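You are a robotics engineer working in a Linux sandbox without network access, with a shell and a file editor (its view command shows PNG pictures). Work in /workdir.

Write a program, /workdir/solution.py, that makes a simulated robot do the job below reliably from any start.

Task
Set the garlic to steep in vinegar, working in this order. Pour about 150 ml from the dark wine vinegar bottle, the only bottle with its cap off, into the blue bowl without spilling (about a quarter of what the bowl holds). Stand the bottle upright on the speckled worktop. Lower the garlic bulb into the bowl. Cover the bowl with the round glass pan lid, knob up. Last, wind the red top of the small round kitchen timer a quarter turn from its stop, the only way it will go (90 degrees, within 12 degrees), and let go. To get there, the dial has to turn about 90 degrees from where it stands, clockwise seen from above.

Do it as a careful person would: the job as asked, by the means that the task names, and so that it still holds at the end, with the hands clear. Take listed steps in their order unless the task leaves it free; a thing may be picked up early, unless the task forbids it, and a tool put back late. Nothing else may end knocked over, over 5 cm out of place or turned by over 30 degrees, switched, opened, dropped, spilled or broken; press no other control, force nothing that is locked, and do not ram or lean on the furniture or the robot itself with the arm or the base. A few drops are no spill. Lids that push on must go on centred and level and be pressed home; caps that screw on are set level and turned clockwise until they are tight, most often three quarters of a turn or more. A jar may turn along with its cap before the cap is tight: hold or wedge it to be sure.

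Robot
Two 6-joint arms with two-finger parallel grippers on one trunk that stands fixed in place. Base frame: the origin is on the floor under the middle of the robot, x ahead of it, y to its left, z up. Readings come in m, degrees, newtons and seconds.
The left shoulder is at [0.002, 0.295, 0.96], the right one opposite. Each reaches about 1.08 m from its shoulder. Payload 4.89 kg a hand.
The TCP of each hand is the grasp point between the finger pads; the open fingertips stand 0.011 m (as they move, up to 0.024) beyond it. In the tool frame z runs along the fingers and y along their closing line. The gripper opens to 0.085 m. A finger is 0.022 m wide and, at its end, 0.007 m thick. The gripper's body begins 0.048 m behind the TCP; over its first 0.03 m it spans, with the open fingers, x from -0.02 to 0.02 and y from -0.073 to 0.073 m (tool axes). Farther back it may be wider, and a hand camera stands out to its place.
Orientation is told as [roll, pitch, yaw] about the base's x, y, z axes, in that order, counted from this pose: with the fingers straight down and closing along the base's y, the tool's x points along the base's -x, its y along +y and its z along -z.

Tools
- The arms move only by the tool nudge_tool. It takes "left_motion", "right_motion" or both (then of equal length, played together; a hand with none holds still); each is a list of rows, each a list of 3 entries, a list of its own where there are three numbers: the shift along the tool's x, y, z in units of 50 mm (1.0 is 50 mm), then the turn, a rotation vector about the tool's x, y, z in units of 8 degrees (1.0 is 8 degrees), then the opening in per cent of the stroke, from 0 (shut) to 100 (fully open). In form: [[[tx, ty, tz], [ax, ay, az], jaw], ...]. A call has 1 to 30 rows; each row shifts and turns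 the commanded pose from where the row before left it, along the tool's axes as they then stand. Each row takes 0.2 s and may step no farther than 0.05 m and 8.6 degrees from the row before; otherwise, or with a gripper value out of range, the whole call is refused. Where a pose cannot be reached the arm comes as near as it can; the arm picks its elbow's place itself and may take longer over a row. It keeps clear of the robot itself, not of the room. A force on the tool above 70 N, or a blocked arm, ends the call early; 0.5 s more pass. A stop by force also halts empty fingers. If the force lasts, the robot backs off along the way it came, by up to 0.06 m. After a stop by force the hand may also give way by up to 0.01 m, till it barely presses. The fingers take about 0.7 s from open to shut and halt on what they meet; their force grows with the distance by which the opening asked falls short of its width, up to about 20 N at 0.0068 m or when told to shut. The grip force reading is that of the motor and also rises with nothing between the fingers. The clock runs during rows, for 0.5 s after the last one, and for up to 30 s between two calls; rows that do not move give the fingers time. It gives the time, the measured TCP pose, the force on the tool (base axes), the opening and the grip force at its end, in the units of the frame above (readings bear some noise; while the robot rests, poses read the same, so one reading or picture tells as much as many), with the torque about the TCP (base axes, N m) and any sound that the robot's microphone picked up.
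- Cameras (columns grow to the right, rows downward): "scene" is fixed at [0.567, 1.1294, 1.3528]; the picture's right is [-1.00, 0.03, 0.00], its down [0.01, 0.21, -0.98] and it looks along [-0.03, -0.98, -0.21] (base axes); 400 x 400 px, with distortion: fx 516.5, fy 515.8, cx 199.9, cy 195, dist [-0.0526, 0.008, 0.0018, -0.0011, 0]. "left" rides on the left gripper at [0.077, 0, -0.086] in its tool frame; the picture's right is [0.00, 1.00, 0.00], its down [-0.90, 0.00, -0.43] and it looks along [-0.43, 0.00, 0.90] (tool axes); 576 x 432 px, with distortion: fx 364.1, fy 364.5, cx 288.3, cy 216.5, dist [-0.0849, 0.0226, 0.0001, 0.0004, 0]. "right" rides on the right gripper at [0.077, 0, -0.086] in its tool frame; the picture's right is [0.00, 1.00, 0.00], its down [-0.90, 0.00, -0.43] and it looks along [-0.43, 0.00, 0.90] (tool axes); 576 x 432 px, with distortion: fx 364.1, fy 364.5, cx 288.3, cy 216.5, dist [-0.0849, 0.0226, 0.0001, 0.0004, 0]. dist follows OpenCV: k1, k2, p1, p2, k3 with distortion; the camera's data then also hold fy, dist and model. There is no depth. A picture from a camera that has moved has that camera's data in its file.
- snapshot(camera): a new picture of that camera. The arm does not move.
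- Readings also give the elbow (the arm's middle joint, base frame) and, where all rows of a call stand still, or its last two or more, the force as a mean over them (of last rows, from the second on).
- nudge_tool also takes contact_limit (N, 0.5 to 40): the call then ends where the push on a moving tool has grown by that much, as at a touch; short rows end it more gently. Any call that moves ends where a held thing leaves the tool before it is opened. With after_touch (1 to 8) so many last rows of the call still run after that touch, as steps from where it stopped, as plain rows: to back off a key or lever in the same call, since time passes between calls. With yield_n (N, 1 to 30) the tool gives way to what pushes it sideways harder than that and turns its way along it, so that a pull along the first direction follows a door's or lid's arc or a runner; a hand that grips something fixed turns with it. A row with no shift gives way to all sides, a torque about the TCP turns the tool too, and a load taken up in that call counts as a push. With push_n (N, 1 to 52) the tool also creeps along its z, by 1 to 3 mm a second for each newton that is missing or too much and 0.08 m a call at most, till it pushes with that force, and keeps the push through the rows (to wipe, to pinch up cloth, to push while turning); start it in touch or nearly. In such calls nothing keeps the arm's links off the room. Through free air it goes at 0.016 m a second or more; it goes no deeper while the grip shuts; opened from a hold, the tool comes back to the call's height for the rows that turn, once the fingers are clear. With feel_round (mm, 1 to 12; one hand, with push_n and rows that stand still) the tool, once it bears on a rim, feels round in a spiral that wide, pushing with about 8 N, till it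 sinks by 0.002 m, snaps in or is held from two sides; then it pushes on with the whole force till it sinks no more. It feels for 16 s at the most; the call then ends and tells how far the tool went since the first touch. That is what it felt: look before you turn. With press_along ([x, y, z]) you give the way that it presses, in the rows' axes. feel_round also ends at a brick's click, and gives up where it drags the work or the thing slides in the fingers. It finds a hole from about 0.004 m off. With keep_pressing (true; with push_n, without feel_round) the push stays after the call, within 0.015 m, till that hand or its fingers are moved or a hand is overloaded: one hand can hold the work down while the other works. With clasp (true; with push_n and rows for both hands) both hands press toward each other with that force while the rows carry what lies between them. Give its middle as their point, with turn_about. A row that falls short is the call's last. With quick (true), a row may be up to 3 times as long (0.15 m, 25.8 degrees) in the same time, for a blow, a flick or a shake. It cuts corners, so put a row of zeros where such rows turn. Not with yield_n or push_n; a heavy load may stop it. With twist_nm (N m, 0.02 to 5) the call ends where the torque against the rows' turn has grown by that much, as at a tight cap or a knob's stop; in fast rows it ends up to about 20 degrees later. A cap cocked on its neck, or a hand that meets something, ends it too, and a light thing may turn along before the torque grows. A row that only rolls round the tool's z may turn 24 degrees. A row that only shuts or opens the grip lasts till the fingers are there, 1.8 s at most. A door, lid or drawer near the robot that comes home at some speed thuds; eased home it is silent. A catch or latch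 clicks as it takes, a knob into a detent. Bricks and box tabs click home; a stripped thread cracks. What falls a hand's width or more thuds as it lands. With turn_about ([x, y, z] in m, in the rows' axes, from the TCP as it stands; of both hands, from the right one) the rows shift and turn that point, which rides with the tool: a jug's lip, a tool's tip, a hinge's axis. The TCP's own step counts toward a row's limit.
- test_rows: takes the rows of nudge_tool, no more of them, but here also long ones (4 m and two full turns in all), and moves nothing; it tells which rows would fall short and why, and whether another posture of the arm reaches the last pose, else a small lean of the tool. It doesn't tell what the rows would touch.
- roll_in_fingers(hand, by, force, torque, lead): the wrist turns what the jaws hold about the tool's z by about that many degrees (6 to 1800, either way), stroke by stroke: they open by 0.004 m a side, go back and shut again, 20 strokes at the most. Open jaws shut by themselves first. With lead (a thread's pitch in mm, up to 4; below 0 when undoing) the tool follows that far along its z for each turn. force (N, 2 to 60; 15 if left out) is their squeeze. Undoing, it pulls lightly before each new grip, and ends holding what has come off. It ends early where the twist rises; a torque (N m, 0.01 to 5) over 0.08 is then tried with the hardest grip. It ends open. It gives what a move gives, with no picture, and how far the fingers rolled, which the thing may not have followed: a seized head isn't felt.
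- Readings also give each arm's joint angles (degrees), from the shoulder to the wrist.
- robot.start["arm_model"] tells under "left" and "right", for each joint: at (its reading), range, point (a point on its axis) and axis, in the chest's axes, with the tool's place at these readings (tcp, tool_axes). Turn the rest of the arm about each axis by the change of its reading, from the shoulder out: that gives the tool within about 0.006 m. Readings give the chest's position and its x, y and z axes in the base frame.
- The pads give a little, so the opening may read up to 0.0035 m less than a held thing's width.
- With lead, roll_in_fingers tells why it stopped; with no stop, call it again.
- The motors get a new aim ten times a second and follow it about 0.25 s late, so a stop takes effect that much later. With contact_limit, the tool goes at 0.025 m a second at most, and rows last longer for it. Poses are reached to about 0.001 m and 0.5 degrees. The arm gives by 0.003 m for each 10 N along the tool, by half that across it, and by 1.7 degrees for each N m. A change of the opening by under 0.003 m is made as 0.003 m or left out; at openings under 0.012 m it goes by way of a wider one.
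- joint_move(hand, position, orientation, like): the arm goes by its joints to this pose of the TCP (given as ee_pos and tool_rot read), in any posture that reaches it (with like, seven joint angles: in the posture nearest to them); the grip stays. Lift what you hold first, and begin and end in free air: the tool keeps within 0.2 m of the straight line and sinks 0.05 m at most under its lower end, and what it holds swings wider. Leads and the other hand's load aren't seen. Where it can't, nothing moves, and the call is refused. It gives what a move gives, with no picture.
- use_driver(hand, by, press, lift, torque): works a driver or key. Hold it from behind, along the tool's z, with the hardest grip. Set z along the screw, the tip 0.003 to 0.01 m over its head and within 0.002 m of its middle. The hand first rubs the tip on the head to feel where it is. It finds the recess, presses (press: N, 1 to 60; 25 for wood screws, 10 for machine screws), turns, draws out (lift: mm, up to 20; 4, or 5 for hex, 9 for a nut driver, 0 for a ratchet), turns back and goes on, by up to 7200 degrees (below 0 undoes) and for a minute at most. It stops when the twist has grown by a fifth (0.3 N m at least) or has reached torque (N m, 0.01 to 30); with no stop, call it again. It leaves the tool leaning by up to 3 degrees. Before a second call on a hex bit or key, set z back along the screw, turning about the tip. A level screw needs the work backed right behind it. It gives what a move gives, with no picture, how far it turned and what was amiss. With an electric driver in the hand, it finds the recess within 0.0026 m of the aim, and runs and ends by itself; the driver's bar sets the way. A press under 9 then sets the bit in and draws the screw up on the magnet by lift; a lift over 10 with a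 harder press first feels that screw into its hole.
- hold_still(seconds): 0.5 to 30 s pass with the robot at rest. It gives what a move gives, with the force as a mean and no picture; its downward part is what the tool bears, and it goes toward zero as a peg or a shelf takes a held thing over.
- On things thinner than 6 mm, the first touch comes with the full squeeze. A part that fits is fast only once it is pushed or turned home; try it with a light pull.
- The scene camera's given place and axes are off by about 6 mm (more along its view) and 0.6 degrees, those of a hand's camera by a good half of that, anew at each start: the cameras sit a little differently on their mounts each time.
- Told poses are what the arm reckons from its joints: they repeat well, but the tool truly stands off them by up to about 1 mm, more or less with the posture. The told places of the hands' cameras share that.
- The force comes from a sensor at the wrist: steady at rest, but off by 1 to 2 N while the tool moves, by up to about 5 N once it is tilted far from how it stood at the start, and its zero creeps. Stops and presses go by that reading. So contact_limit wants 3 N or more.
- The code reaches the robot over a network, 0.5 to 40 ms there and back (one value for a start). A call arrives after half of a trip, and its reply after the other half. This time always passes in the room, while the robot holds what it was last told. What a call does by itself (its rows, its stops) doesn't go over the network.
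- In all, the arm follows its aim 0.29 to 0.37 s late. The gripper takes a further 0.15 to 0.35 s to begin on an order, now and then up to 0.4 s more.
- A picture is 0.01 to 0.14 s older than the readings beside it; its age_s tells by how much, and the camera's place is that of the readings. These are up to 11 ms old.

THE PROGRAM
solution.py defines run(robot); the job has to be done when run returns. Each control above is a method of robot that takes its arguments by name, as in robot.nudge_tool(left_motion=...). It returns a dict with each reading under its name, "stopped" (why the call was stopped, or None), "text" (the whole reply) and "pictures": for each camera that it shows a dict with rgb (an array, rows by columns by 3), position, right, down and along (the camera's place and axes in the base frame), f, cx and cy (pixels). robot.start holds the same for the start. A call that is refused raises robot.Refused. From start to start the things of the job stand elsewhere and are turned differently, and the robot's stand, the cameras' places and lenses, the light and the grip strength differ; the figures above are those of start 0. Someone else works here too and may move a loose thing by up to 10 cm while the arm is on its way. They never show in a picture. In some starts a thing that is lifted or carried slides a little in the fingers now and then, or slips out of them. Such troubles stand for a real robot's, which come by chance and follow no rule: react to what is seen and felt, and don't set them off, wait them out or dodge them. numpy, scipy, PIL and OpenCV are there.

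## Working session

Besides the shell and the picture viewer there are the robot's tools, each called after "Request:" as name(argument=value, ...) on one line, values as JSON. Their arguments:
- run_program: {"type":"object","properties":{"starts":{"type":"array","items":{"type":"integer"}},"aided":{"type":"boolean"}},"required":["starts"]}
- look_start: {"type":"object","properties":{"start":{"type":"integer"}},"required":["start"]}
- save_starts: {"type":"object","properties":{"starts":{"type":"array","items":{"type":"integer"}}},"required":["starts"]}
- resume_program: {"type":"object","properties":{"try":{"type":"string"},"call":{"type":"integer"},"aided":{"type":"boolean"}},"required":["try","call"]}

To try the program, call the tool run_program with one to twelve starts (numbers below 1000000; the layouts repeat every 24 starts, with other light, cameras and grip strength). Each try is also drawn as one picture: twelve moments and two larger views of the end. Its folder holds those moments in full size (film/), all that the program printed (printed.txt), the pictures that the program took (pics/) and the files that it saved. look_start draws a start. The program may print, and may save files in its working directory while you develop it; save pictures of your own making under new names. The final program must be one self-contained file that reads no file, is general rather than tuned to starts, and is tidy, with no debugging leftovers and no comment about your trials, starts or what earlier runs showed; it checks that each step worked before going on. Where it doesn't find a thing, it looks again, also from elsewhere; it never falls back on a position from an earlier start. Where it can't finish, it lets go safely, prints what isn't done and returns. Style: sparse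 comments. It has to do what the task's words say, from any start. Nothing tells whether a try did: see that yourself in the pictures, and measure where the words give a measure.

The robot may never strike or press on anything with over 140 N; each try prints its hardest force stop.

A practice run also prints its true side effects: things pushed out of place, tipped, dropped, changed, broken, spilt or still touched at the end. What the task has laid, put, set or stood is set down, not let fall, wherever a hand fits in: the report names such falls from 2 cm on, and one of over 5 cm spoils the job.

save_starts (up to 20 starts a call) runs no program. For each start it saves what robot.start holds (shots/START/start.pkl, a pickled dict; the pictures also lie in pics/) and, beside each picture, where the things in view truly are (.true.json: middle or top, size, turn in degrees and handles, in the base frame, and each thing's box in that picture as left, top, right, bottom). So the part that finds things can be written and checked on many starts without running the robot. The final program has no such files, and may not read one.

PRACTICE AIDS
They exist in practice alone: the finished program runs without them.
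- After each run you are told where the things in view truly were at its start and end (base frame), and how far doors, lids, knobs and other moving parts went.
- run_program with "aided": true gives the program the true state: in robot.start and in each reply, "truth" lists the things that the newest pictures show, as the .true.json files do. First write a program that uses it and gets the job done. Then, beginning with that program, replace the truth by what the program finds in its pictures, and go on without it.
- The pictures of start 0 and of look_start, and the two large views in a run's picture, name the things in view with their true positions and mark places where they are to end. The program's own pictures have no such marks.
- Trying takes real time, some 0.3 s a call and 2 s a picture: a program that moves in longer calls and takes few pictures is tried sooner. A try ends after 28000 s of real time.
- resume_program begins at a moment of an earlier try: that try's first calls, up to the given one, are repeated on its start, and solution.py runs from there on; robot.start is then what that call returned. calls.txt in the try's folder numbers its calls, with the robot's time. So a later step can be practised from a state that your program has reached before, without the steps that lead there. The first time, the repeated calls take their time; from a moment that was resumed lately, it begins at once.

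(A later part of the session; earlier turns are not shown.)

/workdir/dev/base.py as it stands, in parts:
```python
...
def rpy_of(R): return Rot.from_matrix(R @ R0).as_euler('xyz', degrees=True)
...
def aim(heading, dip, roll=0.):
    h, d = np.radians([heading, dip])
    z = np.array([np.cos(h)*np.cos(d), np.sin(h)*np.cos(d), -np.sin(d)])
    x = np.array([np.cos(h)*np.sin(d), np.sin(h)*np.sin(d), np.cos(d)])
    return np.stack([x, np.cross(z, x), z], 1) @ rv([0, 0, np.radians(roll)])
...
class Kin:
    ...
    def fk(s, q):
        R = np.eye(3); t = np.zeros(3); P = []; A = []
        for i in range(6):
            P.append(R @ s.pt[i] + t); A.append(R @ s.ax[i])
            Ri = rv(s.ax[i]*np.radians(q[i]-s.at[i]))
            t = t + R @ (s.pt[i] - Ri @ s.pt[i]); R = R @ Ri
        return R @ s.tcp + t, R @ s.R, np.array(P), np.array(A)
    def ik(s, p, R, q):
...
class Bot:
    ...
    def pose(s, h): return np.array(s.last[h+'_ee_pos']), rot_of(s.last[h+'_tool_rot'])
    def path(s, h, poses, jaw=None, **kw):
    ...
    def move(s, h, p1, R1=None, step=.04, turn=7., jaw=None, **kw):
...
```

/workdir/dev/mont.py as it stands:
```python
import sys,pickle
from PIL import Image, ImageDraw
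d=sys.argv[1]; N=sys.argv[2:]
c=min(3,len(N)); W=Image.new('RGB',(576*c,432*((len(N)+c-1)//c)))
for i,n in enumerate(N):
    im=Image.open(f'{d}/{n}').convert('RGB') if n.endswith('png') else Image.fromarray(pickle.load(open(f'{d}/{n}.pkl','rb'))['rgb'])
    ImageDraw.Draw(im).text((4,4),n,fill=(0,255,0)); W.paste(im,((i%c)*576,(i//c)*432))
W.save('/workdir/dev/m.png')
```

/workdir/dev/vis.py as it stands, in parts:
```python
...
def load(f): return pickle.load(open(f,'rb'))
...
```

View /workdir/dev/m.png

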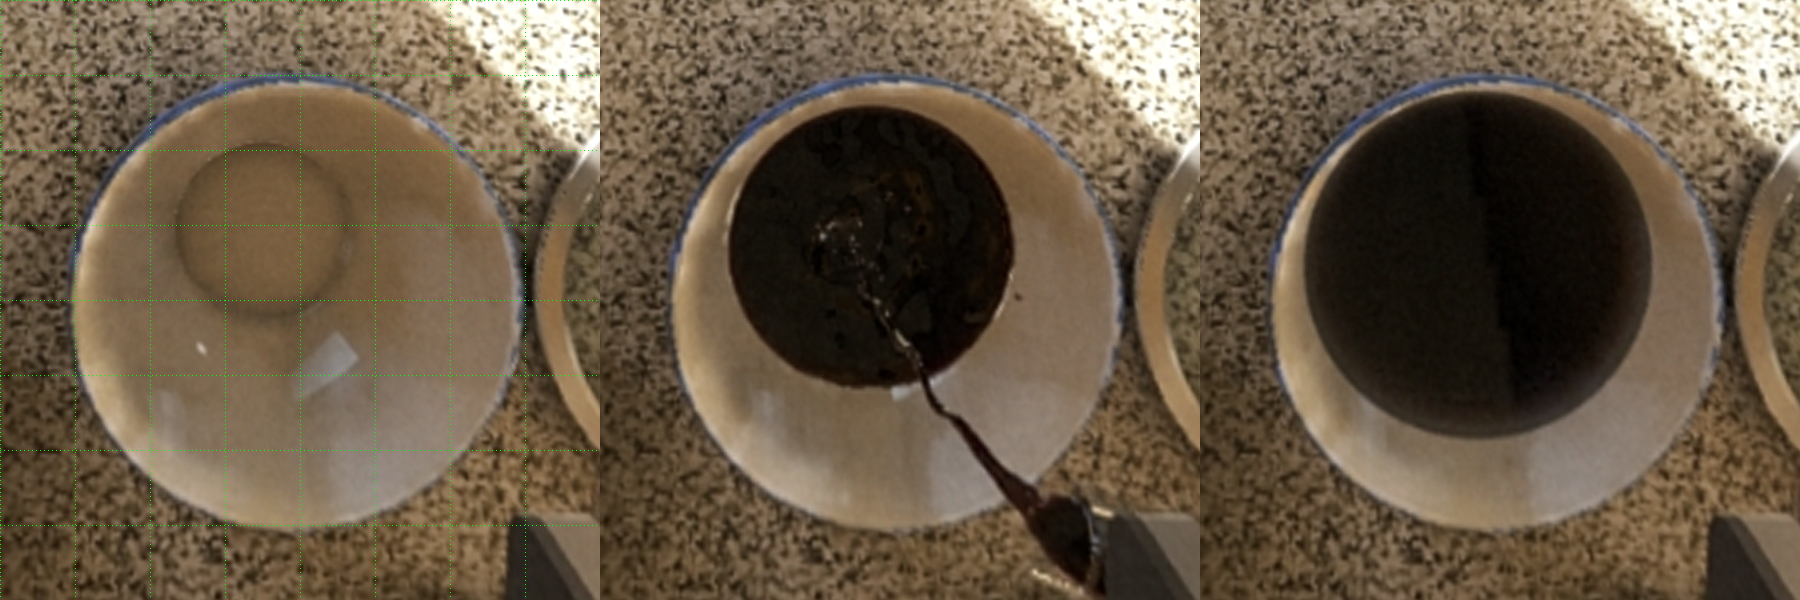

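```bash
cd /workdir
cat > dev/nook.py <<'E'
import sys; sys.path.insert(0,'dev')
from base import *
def hand(w):
    P=[]
    for z,y,x in [(.013,w/2+.008,.011),(0,w/2+.008,.011),(-.018,w/2+.008,.011),(-.032,w/2+.02,.0135),(-.047,w/2+.031,.0135),(-.065,w/2+.028,.0135),(-.09,.067,.0135)]:
        P+=[(a*x,b*y,z) for a in(-1,0,1) for b in(-1,1)]
    for z in np.arange(-.095,-.3,-.02): P+=[(.04*np.cos(a),.04*np.sin(a),z) for a in np.arange(0,6.28,.5)]
    P+=[(x,y,z) for x in(-.055,.065,.095) for y in(-.015,.015) for z in(-.078,-.115)]
    return np.array(P)
def clear(P,obs):
    c=(P[:,2]-.945).min()
    for x,y,prof in obs:
        h=P[:,2]-.945; r=np.interp(h,*prof); top=prof[0][-1]
        d=np.hypot(P[:,0]-x,P[:,1]-y)-r
        c=min(c,np.where(h>top,np.hypot(np.maximum(d,0),h-top),d).min())
    return c
vin=([0,.113,.15,.17,.22,.253],[.039,.039,.028,.029,.013,.013])
obs=[(.728,-.05,([0,.121],[.034,.037])),(.822,.01,([0,.12,.19,.265],[.031,.031,.014,.016])),(.876,.115,([0,.15,.23],[.028,.028,.015])),(.846,-.095,([0,.29],[.04,.04])),(.904,0,([0,.28],[.035,.035])),(.5,.04,([0,.058],[.03,.02])),(.56,-.14,([0,.068],[.075,.075]))]
H=hand(.066)
for name,extra in [('none',[]),('nominal',[(.804,.11,vin)]),('.65,-.02',[(.65,-.02,vin)]),('.63,.1',[(.63,.1,vin)]),('.72,.119',[(.72,.119,vin)])]:
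    res=[]
    for hd in range(-90,60,10):
        for dip in (30,45,55,65,75,85):
            for roll in range(-180,180,15):
                R=aim(hd,dip,roll)
                if abs(R[2,1])>.3: continue
                res.append((round(clear(np.array([.762,.025,.975])+H@R.T,obs+extra)*1e3,1),hd,dip,roll))
    res.sort(reverse=True); print(name)
    for dip in (30,45,55,65,75,85): print('   ',[r for r in res if r[2]==dip][:4])
E
python3 dev/nook.py
```

```text
none
    [(np.float64(5.6), -30, 30, 0), (np.float64(5.0), -30, 30, 15), (np.float64(5.0), -30, 30, -15), (np.float64(4.7), -50, 30, -15)]
    [(np.float64(5.0), -30, 45, 15), (np.float64(5.0), -30, 45, -165), (np.float64(4.3), -40, 45, 165), (np.float64(4.3), -40, 45, -15)]
    [(np.float64(4.2), -50, 55, 165), (np.float64(3.9), -40, 55, -180), (np.float64(3.2), -60, 55, 165), (np.float64(3.0), -30, 55, 15)]
    [(np.float64(3.9), -50, 65, -180), (np.float64(3.4), -60, 65, 165), (np.float64(2.0), -70, 65, 150), (np.float64(1.3), -40, 65, 15)]
    [(np.float64(6.8), -70, 75, 90), (np.float64(6.8), -70, 75, -90), (np.float64(5.8), -50, 75, 105), (np.float64(5.8), -50, 75, -75)]
    [(np.float64(2.4), -50, 85, -75), (np.float64(2.0), -30, 85, -60), (np.float64(1.1), -30, 85, 120), (np.float64(0.6), 0, 85, 60)]
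nominal
    [(np.float64(5.0), -30, 30, -15), (np.float64(2.4), -30, 30, 0), (np.float64(2.3), -30, 30, 15), (np.float64(-0.1), -20, 30, 15)]
    [(np.float64(-2.8), -30, 45, 15), (np.float64(-2.8), -30, 45, -165), (np.float64(-3.1), -20, 45, 15), (np.float64(-3.1), -20, 45, -165)]
    [(np.float64(-0.8), -20, 55, 30), (np.float64(-0.8), -20, 55, -150), (np.float64(-3.1), -40, 55, 150), (np.float64(-3.1), -40, 55, -30)]
    [(np.float64(-2.6), -10, 65, 135), (np.float64(-3.8), -10, 65, -135), (np.float64(-4.2), -20, 65, -135), (np.float64(-4.8), -20, 65, 30)]
    [(np.float64(0.9), -40, 75, 120), (np.float64(0.5), -30, 75, 120), (np.float64(0.2), -20, 75, 135), (np.float64(-0.1), -60, 75, 105)]
    [(np.float64(1.1), -30, 85, 120), (np.float64(0.6), 0, 85, 60), (np.float64(0.6), 0, 85, -120), (np.float64(0.3), -20, 85, -45)]
.65,-.02
    [(np.float64(4.7), -50, 30, -15), (np.float64(3.9), -40, 30, 15), (np.float64(3.7), -40, 30, -15), (np.float64(3.0), -40, 30, 0)]
    [(np.float64(4.3), -50, 45, 165), (np.float64(4.3), -50, 45, -15), (np.float64(2.8), -60, 45, 165), (np.float64(2.8), -60, 45, -15)]
    [(np.float64(4.2), -50, 55, 165), (np.float64(3.2), -60, 55, 165), (np.float64(2.9), -50, 55, 0), (np.float64(2.9), -50, 55, -180)]
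    [(np.float64(3.9), -50, 65, -180), (np.float64(3.4), -60, 65, 165), (np.float64(2.0), -70, 65, 150), (np.float64(1.3), -40, 65, 15)]
    [(np.float64(6.8), -70, 75, -90), (np.float64(5.8), -50, 75, -75), (np.float64(4.4), -90, 75, -105), (np.float64(2.2), -40, 75, -165)]
    [(np.float64(2.4), -50, 85, -75), (np.float64(2.0), -30, 85, -60), (np.float64(0.6), 0, 85, 60), (np.float64(0.6), 0, 85, -120)]
.63,.1
    [(np.float64(-1.0), -60, 30, -15), (np.float64(-4.5), -60, 30, 0), (np.float64(-6.0), -70, 30, -15), (np.float64(-8.5), -60, 30, 15)]
    [(np.float64(2.8), -60, 45, -15), (np.float64(0.8), -60, 45, 165), (np.float64(-4.1), -70, 45, 165), (np.float64(-4.1), -70, 45, -15)]
    [(np.float64(0.1), -70, 55, 150), (np.float64(-0.1), -80, 55, 150), (np.float64(-0.6), -60, 55, 165), (np.float64(-2.2), -50, 55, -180)]
    [(np.float64(1.3), -40, 65, 15), (np.float64(0.3), -20, 65, 30), (np.float64(0.3), -80, 65, 135), (np.float64(-0.3), -50, 65, -180)]
    [(np.float64(6.8), -70, 75, 90), (np.float64(6.8), -70, 75, -90), (np.float64(5.8), -50, 75, 105), (np.float64(5.8), -50, 75, -75)]
    [(np.float64(2.4), -50, 85, -75), (np.float64(2.0), -30, 85, -60), (np.float64(1.1), -30, 85, 120), (np.float64(0.6), 0, 85, 60)]
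.72,.119
    [(np.float64(-16.0), -10, 30, 15), (np.float64(-16.0), -10, 30, -165), (np.float64(-16.1), -10, 30, 165), (np.float64(-16.1), -10, 30, -15)]
    [(np.float64(-15.8), -30, 45, -165), (np.float64(-18.3), -30, 45, 15), (np.float64(-19.7), -10, 45, 165), (np.float64(-19.7), -10, 45, -15)]
    [(np.float64(-5.0), -20, 55, 30), (np.float64(-6.5), -10, 55, 30), (np.float64(-6.5), -10, 55, -150), (np.float64(-7.7), -20, 55, -150)]
    [(np.float64(-5.4), -20, 65, 30), (np.float64(-6.5), -10, 65, 45), (np.float64(-6.8), -30, 65, 15), (np.float64(-8.0), -10, 65, 135)]
    [(np.float64(-1.8), -10, 75, 45), (np.float64(-2.2), 0, 75, 60), (np.float64(-3.4), -20, 75, 30), (np.float64(-4.6), -20, 75, 45)]
    [(np.float64(0.6), 0, 85, 60), (np.float64(0.2), -30, 85, 30), (np.float64(-1.1), -60, 85, 0), (np.float64(-1.8), 30, 85, 90)]
```

```bash
cd /workdir
cat dev/base.py > solution.py; cat >> solution.py <<'E'
def run(robot):
    np.set_printoptions(precision=4,suppress=True,linewidth=150)
    b=Bot(robot); K=Kin(robot.start,'left')
    T={t['name']:t for t in robot.start['truth']}
    t0=time.time()
    def snap(c,n):
        t=time.time(); r=b.snap(c,n); print('snap',n,round(time.time()-t,1),round(time.time()-t0)); return {t['name']:t for t in r['truth']}
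    def jm(p,R,like):
        q=K.ik(np.array(p),R,like); b.last=robot.joint_move(hand='left',position=list(p),orientation=list(rpy_of(R)),like=[q[0],q[1],0,*q[2:]]); print('jm',b.last['left_joint angles'],b.last['time'])
    def hold(h,tag,s=.5):
        r=b.last=robot.hold_still(seconds=s); print(tag,r['time'],r[h+'_contact_force'],r[h+'_moment'],r[h+'_opening'],r[h+'_finger_force'],r[h+'_ee_pos'])
    b.move('right',[.47,-.2,1.27],aim(35,90,180)); snap('right','Rb')
    b.move('right',[.40,-.3,1.27],aim(-15,108,180)); snap('right','Rc')
    b.move('right',[.44,-.36,1.27],aim(0,90,180)); snap('right','Ra')
    b.move('left',[.52,.0,1.26],aim(0,90,180)); snap('left','La')
    b.move('left',[.60,.2,1.26],aim(-50,90,180)); snap('left','Lb')
    b.move('left',[.48,.3,1.28],aim(0,90,180))
    jm([.55,.25,1.28],aim(-25,30),[0,0,90,-20,-70,0]); snap('left','Lc')
    b.move('left',[.6,-.03,1.27],aim(-25,45)); snap('left','Ld')
    b.move('left',[.72,.1,1.26],aim(-35,45)); snap('left','Le')
    b.move('left',[.55,.25,1.28],aim(-25,30))
    jm([.48,.3,1.28],aim(0,90,180),[0,0,90,90,90,0])
    # garlic
    g=np.array(T['garlic bulb']['centre']); bowl=np.array(T['cereal bowl']['centre']); lid=np.array(T['saucepan lid']['centre']); tim=np.array(T['dial']['centre'])
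    R=aim(-20,75,180); g[2]=.945+.025
    b.move('left',g-R[:,2]*.2,R); snap('left','g0')
    b.move('left',g-R[:,2]*.1,R); snap('left','g1')
    b.move('left',g-R[:,2]*.07,R,jaw=80); hold('left','pre')
    b.move('left',g-R[:,2]*.005,R,contact_limit=5,step=.01); b.path('left',[b.pose('left')],jaw=0); hold('left','grip'); snap('left','g2')
    b.move('left',g+[0,0,.09],R,step=.02); hold('left','lift')
    R=aim(-40,75,180); p=np.r_[bowl[:2],.956+.025]-R[:,2]*.005
    b.move('left',p+[0,0,.08],R); snap('left','g3')
    b.move('left',p-[0,0,.01],R,contact_limit=4,step=.01); hold('left','down')
    b.path('left',[b.pose('left')],jaw=78); b.move('left',p+[0,0,.12],R); t=snap('left','g4'); print(t.get('garlic bulb'))
    R=aim(-40,75,180); k=np.r_[lid[:2],.997]
    b.move('left',k-R[:,2]*.18,R,jaw=100); snap('left','l0')
    b.move('left',k-R[:,2]*.09,R); snap('left','l1')
    b.move('left',k-R[:,2]*.008,R,jaw=75,contact_limit=5,step=.01); b.path('left',[b.pose('left')],jaw=0); hold('left','grip'); snap('left','l2')
    b.move('left',k-R[:,2]*.008+[0,0,.09],R,step=.02); hold('left','lift')
    p=np.r_[bowl[:2],.997]-R[:,2]*.008
    b.move('left',p+[0,0,.09],R); snap('left','l3'); snap('right','l3r')
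    b.move('left',p+[0,0,.03],R,contact_limit=5,step=.005); hold('left','down')
    b.path('left',[b.pose('left')],jaw=75); b.move('left',p+[0,0,.18],R,jaw=100); t=snap('left','l4'); print(t.get('saucepan lid'),t.get('garlic bulb'))
    b.move('left',[.48,.25,1.25])
    k=np.r_[tim[:2],1.003]
    b.move('right',k+[0,0,.1],aim(45,90,180)); snap('right','t0')
    b.move('right',k+[0,0,.05],aim(45,90,180)); snap('right','t1')
    b.move('right',k+[0,0,.003],aim(45,90,180),jaw=90,contact_limit=5,step=.01); b.path('right',[b.pose('right')],jaw=0); hold('right','grip'); snap('right','t2')
    for a in (15,-15,-45):
        b.move('right',k+[0,0,.003],aim(a,90,180),turn=5); hold('right','turn'); t=snap('right',f't{a}'); print(t.get('dial'),t.get('kitchen timer'))
    b.path('right',[b.pose('right')],jaw=90); b.move('right',k+[0,0,.05]); t=snap('right','t5'); print(t.get('dial'),t.get('kitchen timer'))
    hold('right','wait',10); print(b.last['text'][-300:]); t=snap('right','t6'); print(t.get('dial'))
E
```

```text
(no output)
```

Request:
run_program(starts=[1], aided=true)

```text
start 1: the program ran to its end; ended at 112 s after 79 calls; force stops 0; side effects: none; picture: runs/006_start1/film.png
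truly, at the start (base frame, m): wine vinegar bottle middle [0.759, 0.11, 1.071], turned -88.0 degrees; cereal bowl middle [0.56, -0.14, 0.979], turned -90.0 degrees; corner worktop top [0.68, -0.24, 0.945], turned -90.0 degrees; garlic bulb middle [0.657, 0.054, 0.973], turned 155.0 degrees; saucepan lid middle [0.486, 0.07, 0.974], turned -160.0 degrees; dial middle [0.423, -0.326, 0.993], turned to 0.0 degrees (shut 0.0, open 355.0); mixer lid middle [0.72, -0.37, 1.26], turned -90.0 degrees; kitchen timer middle [0.423, -0.326, 0.962], turned -25.0 degrees; mixer jug middle [0.667, -0.37, 1.129], turned -90.0 degrees; mixer dial middle [0.529, -0.43, 0.989], turned to 0.0 degrees (shut 0.0, open 90.0); jug mixer plug middle [0.47, -0.628, 1.1], turned 180.0 degrees; jug mixer middle [0.694, -0.37, 1.101], turned -90.0 degrees
truly, at the end (base frame, m): wine vinegar bottle middle [0.759, 0.11, 1.071], turned -88.0 degrees; cereal bowl middle [0.56, -0.14, 0.979], turned -90.0 degrees; corner worktop top [0.68, -0.24, 0.945], turned -90.0 degrees; garlic bulb middle [0.561, -0.139, 0.981], turned 136.0 degrees; saucepan lid middle [0.56, -0.14, 1.042], turned -159.0 degrees; dial middle [0.423, -0.326, 0.993], turned to 88.7 degrees (shut 0.0, open 355.0); kitchen timer middle [0.423, -0.326, 0.962], turned -26.0 degrees; mixer dial middle [0.529, -0.43, 0.989], turned to 0.0 degrees (shut 0.0, open 90.0); mixer jug middle [0.667, -0.37, 1.129], turned -90.0 degrees; jug mixer cord middle [0.523, -0.584, 0.972]; jug mixer plug middle [0.47, -0.628, 1.1], turned 180.0 degrees; top corner unit drawer middle [0.624, -0.3, 0.814], slid to 0.0 (shut 0.0, open 0.475); jug mixer middle [0.694, -0.37, 1.101], turned -90.0 degrees; wine vinegar bottle cap middle [0.72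, -0.18, 0.954], turned -90.0 degrees; mixer lid middle [0.72, -0.37, 1.26], turned -90.0 degrees; bicarbonate lid middle [0.728, -0.05, 1.061], turned -162.0 degrees
truly, parts that move: dial turns from 0 (shut) to 355 (open) degrees: 0 at the start, 0 to 90 on the way, 88.7 at the end; mixer dial turns from 0 (shut) to 90 (open) degrees: 0 at the start, 0 to 0 on the way, 0 at the end; top corner unit drawer slides from 0 (shut) to 475 (open) mm: 0 at the start, 0 to 0 on the way, 0 at the end; back large ring knob turns from 0 (shut) to 150 (open) degrees: 0 at the start, 0 to 0 on the way, 0 at the end; second corner unit drawer slides from 0 (shut) to 475 (open) mm: 0 at the start, 0 to 0 on the way, 0 at the end
 0.7 139
{'name': 'dial', 'centre': [0.422, -0.326, 0.993], 'moves': 'turns', 'axis': [0.0, 0.0, -1.0], 'pivot': [0.422, -0.326, 0.984], 'now': 30.0, 'shut_open': [0.0, 355.0]} {'name': 'kitchen timer', 'centre': [0.423, -0.326, 0.962], 'size': [0.062, 0.062, 0.034], 'yaw': -26.0, 'tilt': 0, 'foot_top_z': [0.945, 0.98]}
move right [ 0.423 -0.326  1.006] err mm [0.5 0.  0.5] [ 0.3 -0.1  0.2] q [-6.6, -16.9, 0.0, 124.5, 107.6, 89.7, 8.1] F [-0.9, -1.3, 6.2] t 94.2 []
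turn 95.3 [0.0, -1.6, 6.0] [0.25, 0.13, 0.02] 0.0621 43.2 [0.4234, -0.326, 1.0065]
snap t-15 0.8 146
{'name': 'dial', 'centre': [0.424, -0.326, 0.993], 'moves': 'turns', 'axis': [0.0, 0.0, -1.0], 'pivot': [0.424, -0.326, 0.984], 'now': 60.8, 'shut_open': [0.0, 355.0]} {'name': 'kitchen timer', 'centre': [0.424, -0.326, 0.962], 'size': [0.062, 0.062, 0.034], 'yaw': -25.0, 'tilt': 0, 'foot_top_z': [0.945, 0.98]}
move right [ 0.423 -0.326  1.006] err mm [0.  0.1 0.6] [-0.  -0.3 -0.1] q [-6.4, -17.0, 0.0, 124.6, 107.9, 90.0, 38.7] F [-0.3, -0.2, 8.6] t 97.6 []
turn 98.7 [-0.2, -0.1, 8.2] [0.18, 0.04, 0.02] 0.0621 42.9 [0.423, -0.3259, 1.0066]
snap t-45 0.7 153
{'name': 'dial', 'centre': [0.423, -0.326, 0.993], 'moves': 'turns', 'axis': [0.0, 0.0, -1.0], 'pivot': [0.423, -0.326, 0.984], 'now': 90.0, 'shut_open': [0.0, 355.0]} {'name': 'kitchen timer', 'centre': [0.423, -0.326, 0.962], 'size': [0.062, 0.062, 0.034], 'yaw': -26.0, 'tilt': 0, 'foot_top_z': [0.945, 0.98]}
move right [ 0.423 -0.326  1.053] err mm [ 0.3 -0.2 -2.6] [-0.5  0.1 -0. ] q [-6.1, -18.6, 0.0, 119.1, 100.8, 90.4, 39.0] F [0.5, 0.1, -0.1] t 101.5 []
snap t5 0.7 158
{'name': 'dial', 'centre': [0.423, -0.326, 0.993], 'moves': 'turns', 'axis': [0.0, 0.0, -1.0], 'pivot': [0.423, -0.326, 0.984], 'now': 89.7, 'shut_open': [0.0, 355.0]} {'name': 'kitchen timer', 'centre': [0.423, -0.326, 0.962], 'size': [0.062, 0.062, 0.034], 'yaw': -26.0, 'tilt': 0, 'foot_top_z': [0.945, 0.979]}
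wait 112.1 [0.3, 0.0, -0.1] [0.01, 0.05, -0.01] 0.0768 0.1 [0.4233, -0.3262, 1.0503]
22, -0.12]
right_moment: [0.01, 0.05, -0.01]
right_opening: 0.0768
right_finger_force: 0.1
right_joint angles: [-6.1, -18.6, 0.0, 119.1, 100.7, 90.4, 39.0]
right_elbow: [-0.0739, -0.399, 1.3631]
chest position: [0.0001, -0.0001, 0.9601]
chest axes: [[1.0, 0.0, 0.0], [0.0, 1.0, 0.0], [0.0, 0.0, 1.0]]
snap t6 1.0 172
{'name': 'dial', 'centre': [0.423, -0.326, 0.993], 'moves': 'turns', 'axis': [0.0, 0.0, -1.0], 'pivot': [0.423, -0.326, 0.984], 'now': 88.7, 'shut_open': [0.0, 355.0]}
```

```bash
cd /workdir; d=$(ls -d runs/*|tail -1); grep -v "^move" $d/printed.txt | cut -c1-150 | head -48; python3 dev/mont.py $d Ra Rb Rc La Lb Lc Ld Le g0
```

```text
snap Rb 1.0 3
snap Rc 1.0 7
snap Ra 0.9 9
snap La 0.8 12
snap Lb 0.9 15
jm [-10.3, -5.5, 0.0, 80.9, -50.0, -60.1, -19.5] 18.1
snap Lc 0.7 22
snap Ld 1.0 26
snap Le 0.8 28
jm [-2.0, -6.7, 0.0, 75.8, 68.9, 89.8, -2.2] 27.6
snap g0 0.8 38
snap g1 0.8 40
pre 34.1 [0.0, 1.0, 0.2] [-0.12, 0.0, -0.02] 0.0683 0.0 [0.6401, 0.0607, 1.0372]
grip 40.6 [0.1, 0.6, -0.1] [-0.05, 0.0, 0.02] 0.052 43.0 [0.6557, 0.0543, 0.975]
snap g2 1.3 52
lift 43.6 [-0.7, 0.4, -1.6] [-0.04, -0.14, -0.02] 0.052 42.4 [0.6571, 0.0538, 1.06]
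snap g3 1.5 61
STOP stopped in row 11 (left hand): the force on the tool changed by as much as was asked; the commanded pose now lies on the row's line, as far along
down 51.1 [0.1, 0.6, 0.5] [-0.08, -0.01, 0.01] 0.052 42.5 [0.5594, -0.1394, 0.983]
snap g4 0.9 75
{'name': 'garlic bulb', 'centre': [0.561, -0.139, 0.981], 'size': [0.054, 0.051, 0.056], 'yaw': 136.0, 'tilt': 0, 'foot_top_z': [0.953, 1.009]}
snap l0 1.3 79
snap l1 0.9 82
grip 64.6 [-0.5, 0.3, -0.2] [0.03, -0.16, 0.02] 0.0405 42.8 [0.4838, 0.0715, 1.0048]
snap l2 0.9 93
lift 67.6 [0.1, 0.6, -3.4] [-0.07, -0.01, -0.01] 0.0405 43.4 [0.4852, 0.0713, 1.0946]
snap l3 0.9 103
snap l3r 0.9 104
STOP stopped in row 7 (left hand): the force on the tool changed by as much as was asked; the commanded pose now lies on the row's line, as far along 
down 72.8 [0.0, 0.1, -0.6] [0.03, -0.15, -0.02] 0.0405 42.7 [0.5581, -0.1386, 1.0784]
snap l4 0.9 114
{'name': 'saucepan lid', 'centre': [0.56, -0.14, 1.042], 'size': [0.18, 0.18, 0.058], 'yaw': -159.0, 'tilt': 0, 'foot_top_z': [1.013, 1.071], 'handles
snap t0 0.9 122
snap t1 0.8 124
grip 88.5 [0.3, -0.4, 2.5] [0.02, 0.1, 0.03] 0.0621 42.7 [0.4228, -0.3262, 1.0064]
snap t2 0.8 133
turn 91.9 [0.1, -1.1, 2.6] [0.1, 0.06, 0.03] 0.0621 42.5 [0.4224, -0.3262, 1.0065]
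snap t15 0.7 139
{'name': 'dial', 'centre': [0.422, -0.326, 0.993], 'moves': 'turns', 'axis': [0.0, 0.0, -1.0], 'pivot': [0.422, -0.326, 0.984], 'now': 30.0, 'shut_ope
turn 95.3 [0.0, -1.6, 6.0] [0.25, 0.13, 0.02] 0.0621 43.2 [0.4234, -0.326, 1.0065]
snap t-15 0.8 146
{'name': 'dial', 'centre': [0.424, -0.326, 0.993], 'moves': 'turns', 'axis': [0.0, 0.0, -1.0], 'pivot': [0.424, -0.326, 0.984], 'now': 60.8, 'shut_ope
turn 98.7 [-0.2, -0.1, 8.2] [0.18, 0.04, 0.02] 0.0621 42.9 [0.423, -0.3259, 1.0066]
snap t-45 0.7 153
{'name': 'dial', 'centre': [0.423, -0.326, 0.993], 'moves': 'turns', 'axis': [0.0, 0.0, -1.0], 'pivot': [0.423, -0.326, 0.984], 'now': 90.0, 'shut_ope
snap t5 0.7 158
{'name': 'dial', 'centre': [0.423, -0.326, 0.993], 'moves': 'turns', 'axis': [0.0, 0.0, -1.0], 'pivot': [0.423, -0.326, 0.984], 'now': 89.7, 'shut_ope
wait 112.1 [0.3, 0.0, -0.1] [0.01, 0.05, -0.01] 0.0768 0.1 [0.4233, -0.3262, 1.0503]
```

View /workdir/dev/m.png

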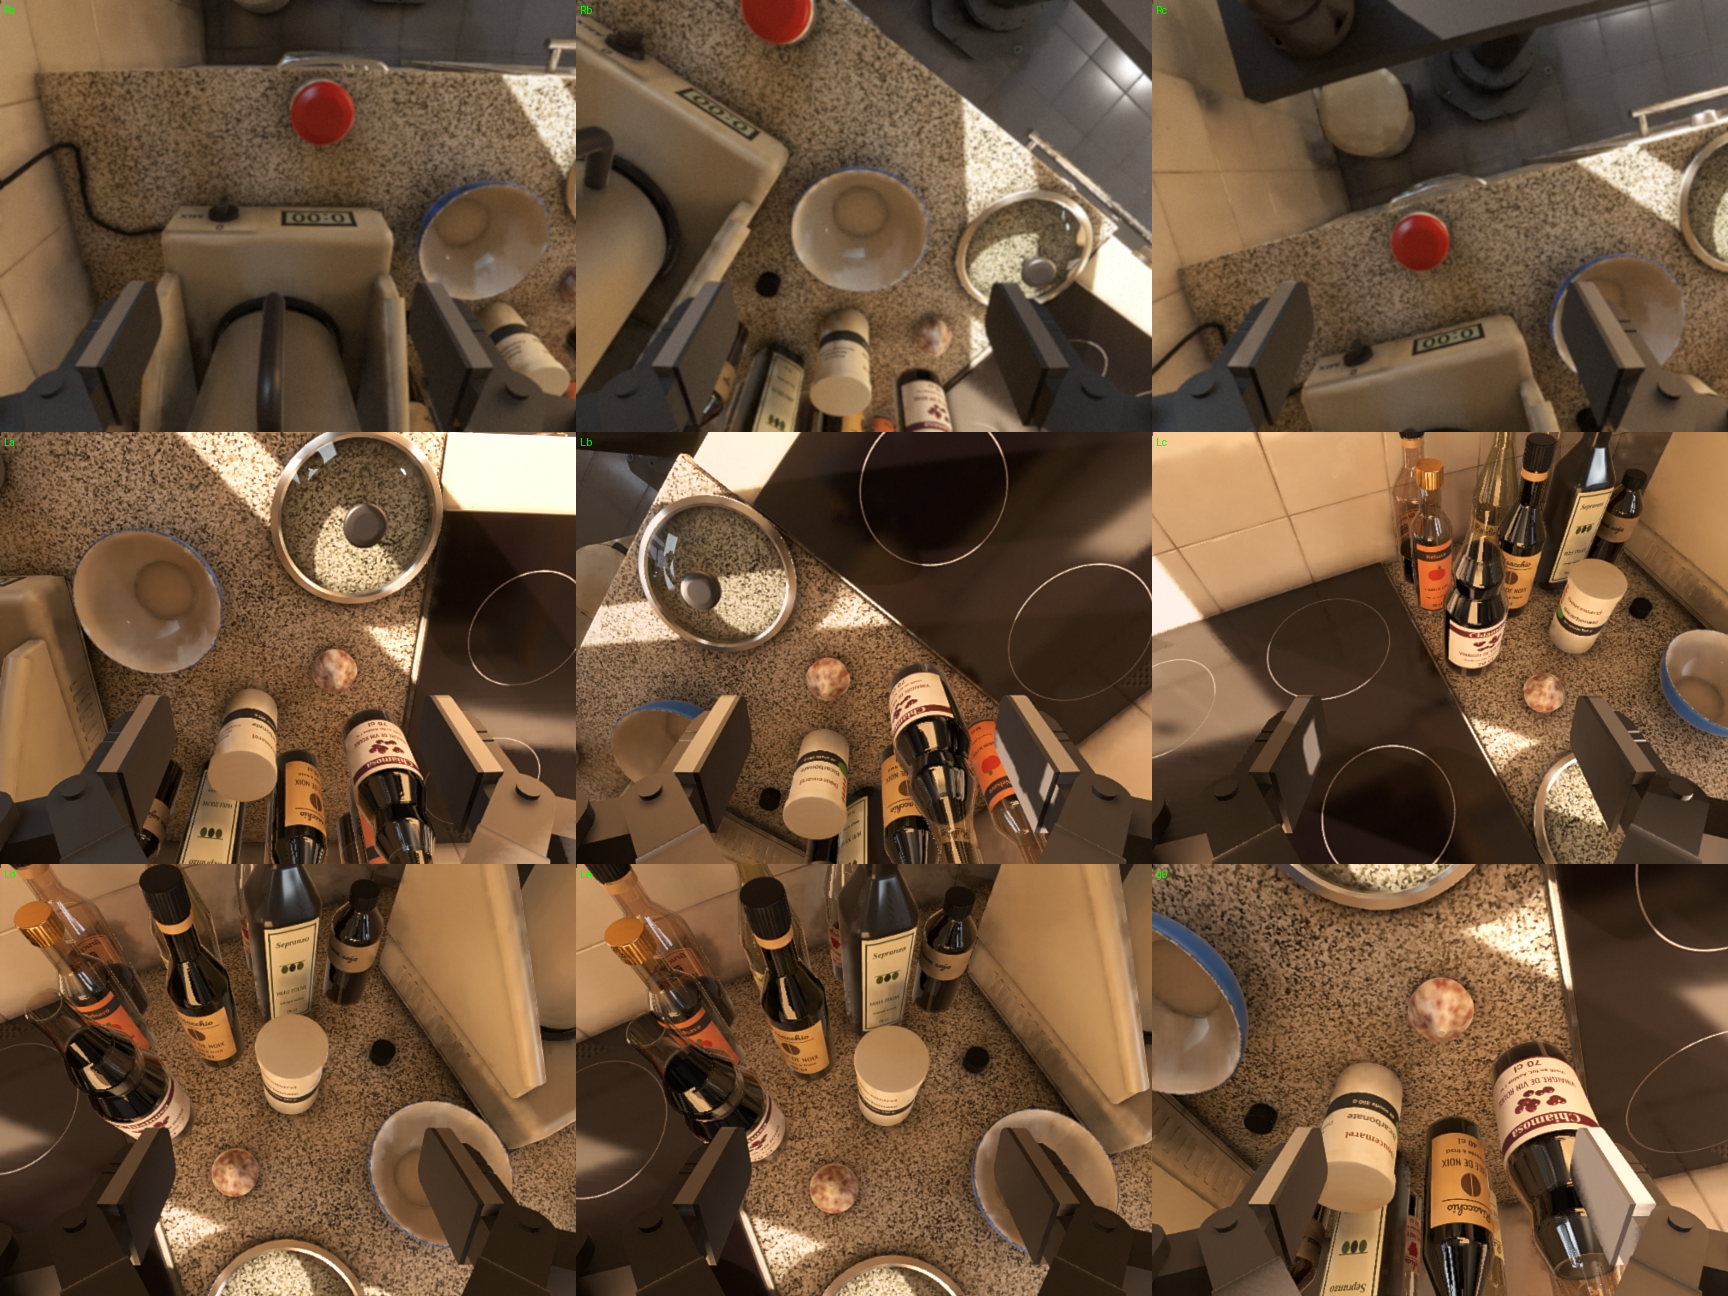

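```bash
cd /workdir
d=runs/006_start1; grep "^move" $d/printed.txt | sed -n 7,9p | cut -c1-170; python3 dev/mont.py $d g1 g2 g4 l0 l1 l3 t0 t1 t5
```

```text
move left [ 0.6  -0.03  1.27] err mm [-8.9 45.1 -0.1] [-1.3 -2.6 -0.3] q [25.9, 25.9, 0.0, 39.4, -66.8, -90.5, 0.5] F [-0.5, 2.2, -0.6] t 20.4 []
move left [0.72 0.1  1.26] err mm [-104.   -66.7    6.6] [-1.6 -2.9  7.9] q [22.0, 26.6, 0.0, 39.0, -66.2, -86.2, -3.4] F [-1.0, 1.4, -0.2] t 21.6 []
move left [0.55 0.25 1.28] err mm [-0.7 -0.4  0.3] [ 0.2  0.  -0.1] q [-10.3, -5.5, 0.0, 80.7, -50.2, -60.0, -19.7] F [-0.3, 1.4, -1.0] t 23.7 []
```

View /workdir/dev/m.png

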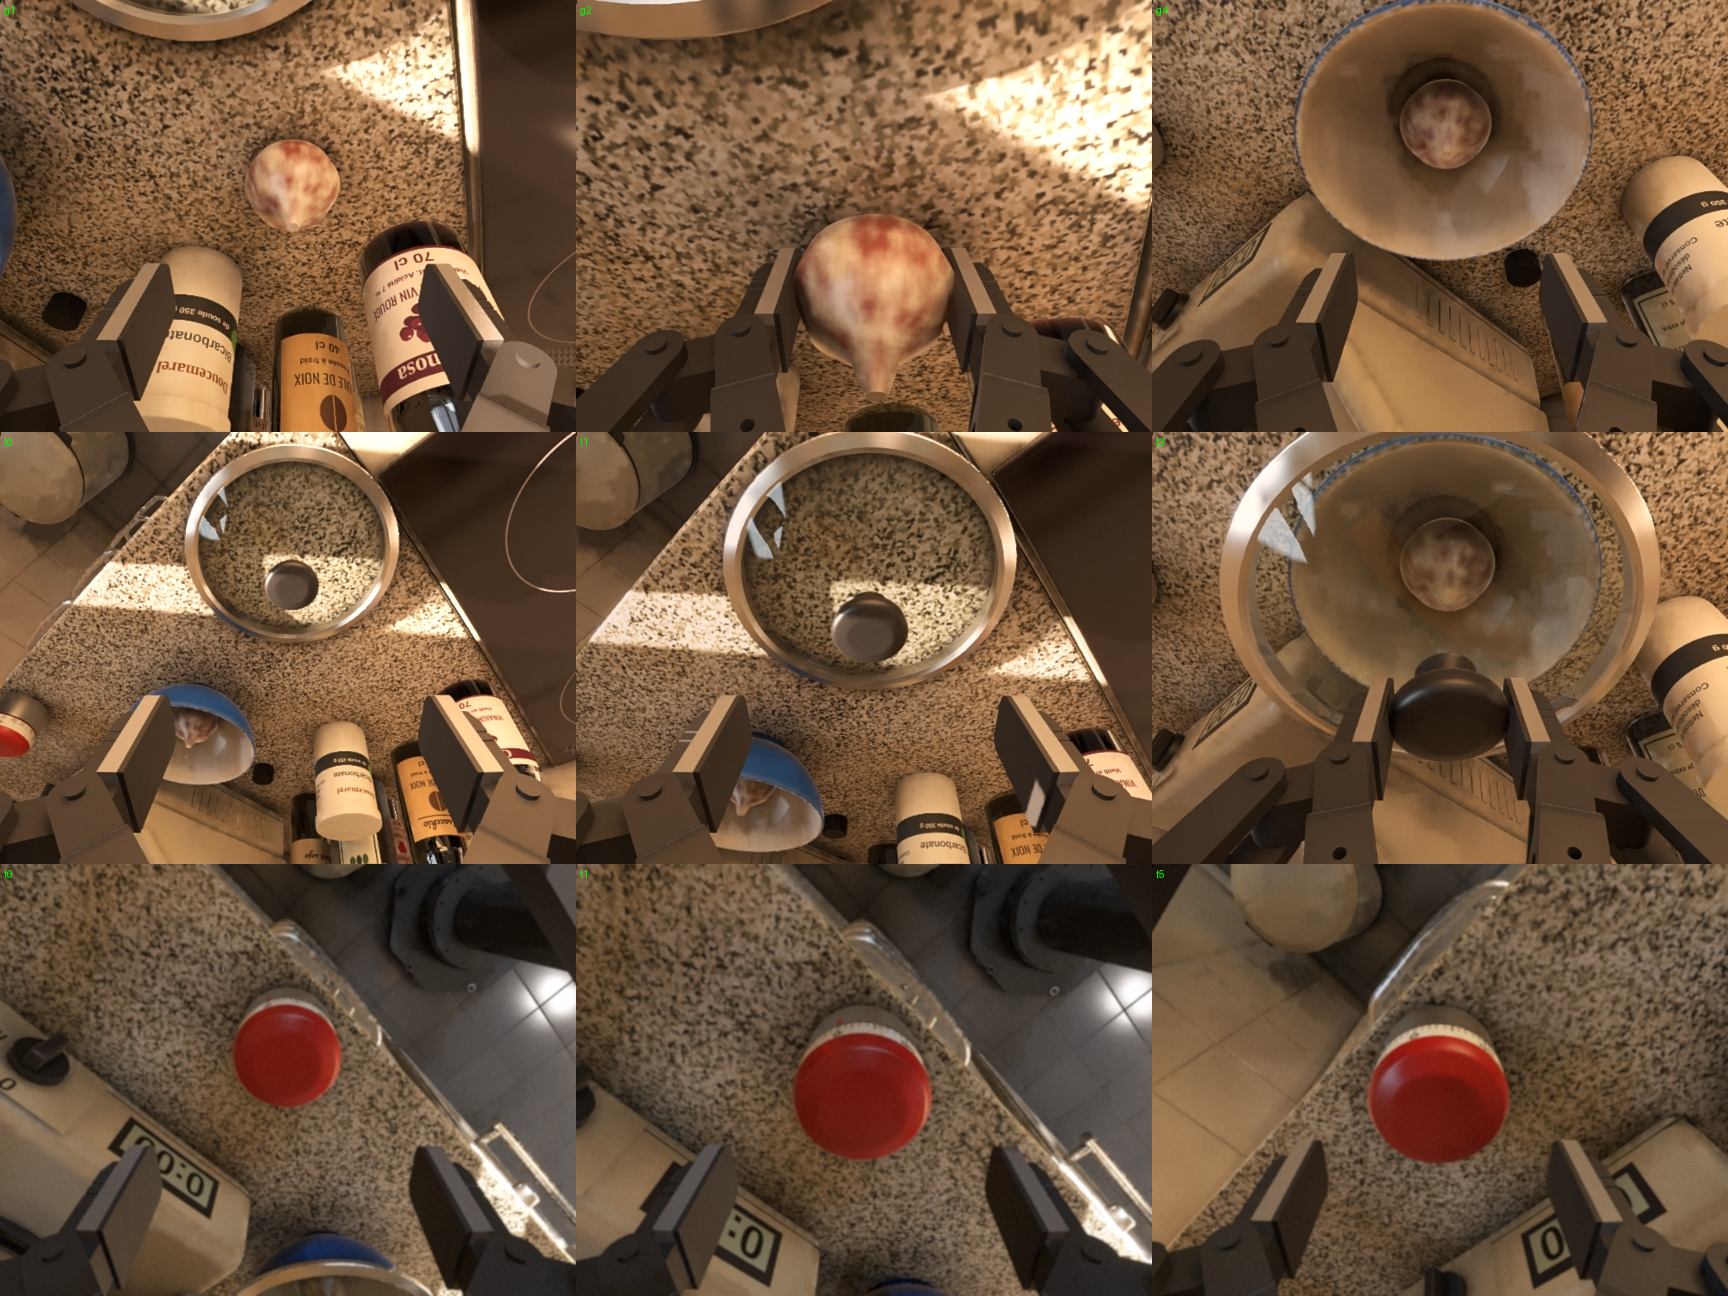

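```bash
cd /workdir; cat > dev/k2.py <<'E'
import sys; sys.path.insert(0,'dev')
from base import *
st=pickle.load(open('shots/2/start.pkl','rb'))
K=Kin(st,'left'); KR=Kin(st,'right')
np.set_printoptions(precision=2,suppress=True,linewidth=150)
U=[0,0,90,90,90,0]; F=[0,0,90,-20,-70,0]
for k,p,a,s in [(K,(.52,0,1.26),(0,90,180),U),(K,(.6,.2,1.26),(-50,90,180),U),(K,(.72,.06,1.27),(-60,55,0),[0,0,90,120,60,130]),(K,(.72,.06,1.27),(-60,55,0),[0,0,90,120,60,-130]),(K,(.7,.06,1.27),(-20,65,270),[0,0,90,120,60,90]),(K,(.7,.06,1.27),(-20,65,90),[0,0,90,120,60,90]),
  (K,(.55,.25,1.26),(-25,25,0),F),(K,(.55,.03,1.24),(-12,22,0),F),(KR,(.47,-.2,1.27),(35,90,180),U),(KR,(.46,-.27,1.25),(10,68,150),U),(KR,(.46,-.36,1.27),(0,90,180),U)]:
    q=k.ik(np.array(p),aim(*a),s)
    if q is None: print(p,a,None); continue
    _,R,P,A=k.fk(q); print(p,a,q,'w1',P[3],'cam',p+R@[.077,0,-.086],R@[-.43,0,.9])
E
python3 dev/k2.py
```

```text
(0.52, 0, 1.26) (0, 90, 180) [29.97 19.65 49.16 68.8  90.   29.97] w1 [0.5  0.16 1.5 ] cam [0.44 0.   1.35] [ 0.43 -0.   -0.9 ]
(0.6, 0.2, 1.26) (-50, 90, 180) [  8.88  13.22  57.68  70.89  90.   -41.12] w1 [0.52 0.34 1.5 ] cam [0.55 0.26 1.35] [ 0.28 -0.33 -0.9 ]
(0.72, 0.06, 1.27) (-60, 55, 0) [  9.96  20.1   59.89 104.2   63.92 135.65] w1 [0.58 0.32 1.43] cam [0.73 0.05 1.38] [ 0.08 -0.14 -0.98]
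(0.72, 0.06, 1.27) (-60, 55, 0) [   9.96   20.11   59.87  104.18   63.92 -224.35] w1 [0.58 0.32 1.43] cam [0.73 0.05 1.38] [ 0.08 -0.14 -0.98]
(0.7, 0.06, 1.27) (-20, 65, 270) [ 18.65  20.21  56.77 101.97  89.43 268.77] w1 [0.56 0.24 1.45] cam [0.69 0.14 1.35] [ 0.21 -0.53 -0.82]
(0.7, 0.06, 1.27) (-20, 65, 90) [ 18.66  20.21  56.77 101.97  89.43  88.78] w1 [0.56 0.24 1.45] cam [0.64 0.   1.35] [ 0.5   0.27 -0.82]
(0.55, 0.25, 1.26) (-25, 25, 0) [-11.55  -8.91  88.8  -40.25 -57.33 -17.4 ] w1 [0.37 0.48 1.45] cam [0.51 0.27 1.37] [ 0.57 -0.27 -0.77]
(0.55, 0.03, 1.24) (-12, 22, 0) [  33.9     8.97   74.81  -29.75 -110.23    8.56] w1 [0.43 0.16 1.42] cam [0.5  0.04 1.34] [ 0.66 -0.14 -0.74]
(0.47, -0.2, 1.27) (35, 90, 180) [ 11.49  -3.36  74.34  70.99  89.99 -23.52] w1 [ 0.4  -0.34  1.51] cam [ 0.41 -0.24  1.36] [ 0.35  0.25 -0.9 ]
(0.46, -0.27, 1.25) (10, 68, 150) [  0.06 -22.78 100.17  99.1   86.28 -39.23] w1 [ 0.28 -0.41  1.44] cam [ 0.37 -0.32  1.3 ] [ 0.63  0.33 -0.69]
(0.46, -0.36, 1.27) (0, 90, 180) [-10.8  -11.67  81.4   69.74  89.99 -10.81] w1 [ 0.34 -0.47  1.51] cam [ 0.38 -0.36  1.36] [ 0.43  0.   -0.9 ]
```

```bash
cd /workdir; cat dev/base.py > solution.py; cat >> solution.py <<'E'
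def run(robot):
    import io, contextlib
    with contextlib.redirect_stdout(io.StringIO()):
        go(robot)
def go(robot):
    b=Bot(robot); K=Kin(robot.start,'left')
    T={t['name']:t for t in robot.start['truth']}
    def snap(c,n):
        r=b.snap(c,n); T.update({t['name']:t for t in r['truth']})
    def jm(p,R,like):
        q=K.ik(np.array(p),R,like); b.last=robot.joint_move(hand='left',position=list(p),orientation=list(rpy_of(R)),like=[q[0],q[1],0,*q[2:]])
    b.move('right',[.47,-.2,1.27],aim(35,90,180)); snap('right','Rb')
    b.move('right',[.46,-.27,1.25],aim(10,68,150)); snap('right','Rc')
    b.move('right',[.46,-.36,1.27],aim(0,90,180)); snap('right','Ra')
    tim=np.array(T['dial']['centre']); k=np.r_[tim[:2],1.005]
    b.move('right',k+[0,0,.26],aim(20,90,180))
    b.move('right',k+[0,0,.07],aim(20,90,180)); snap('right','t1')
    b.move('right',k+[0,0,.26],aim(0,90,180))
    bowl=np.array(T['cereal bowl']['centre'])
    b.move('right',[bowl[0]-.09,bowl[1]-.07,1.24],aim(15,90,180)); snap('right','w')
    b.move('right',[.42,-.36,1.27],aim(0,90,180))
    b.move('left',[.6,.2,1.26],aim(-50,90,180)); snap('left','Lb')
    b.move('left',[.52,.0,1.26],aim(0,90,180)); snap('left','La')
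    b.move('left',[.66,.06,1.27],aim(-30,70,90))
    b.move('left',[.72,.06,1.27],aim(-60,55,0)); snap('left','Lt')
    b.move('left',[.6,.15,1.27],aim(-30,70,90))
    lid=np.array(T['saucepan lid']['centre']); R=aim(-30,75,180)
    b.move('left',np.r_[lid[:2],1.]-R[:,2]*.25,R)
    b.move('left',np.r_[lid[:2],1.]-R[:,2]*.1,R); snap('left','l1')
    b.move('left',np.r_[lid[:2],1.]-R[:,2]*.25,R)
    b.move('left',[.48,.3,1.28],aim(0,90,180))
    jm([.55,.25,1.26],aim(-25,25),[0,0,90,-20,-70,0]); snap('left','Lc')
    b.move('left',[.55,.03,1.24],aim(-12,22)); snap('left','Ld')
    bot=np.array(T['wine vinegar bottle']['centre']); R=aim(-25,20); g=np.r_[bot[:2],1.04]; d=np.array([np.cos(np.radians(-25)),np.sin(np.radians(-25)),0])
    b.move('left',g-d*.2+[0,0,.15],R); snap('left','b0')
    bot=np.array(T['wine vinegar bottle']['centre']); g=np.r_[bot[:2],1.04]
    b.move('left',g-R[:,2]*.11,R); snap('left','b1')
E
```

```text
(no output)
```

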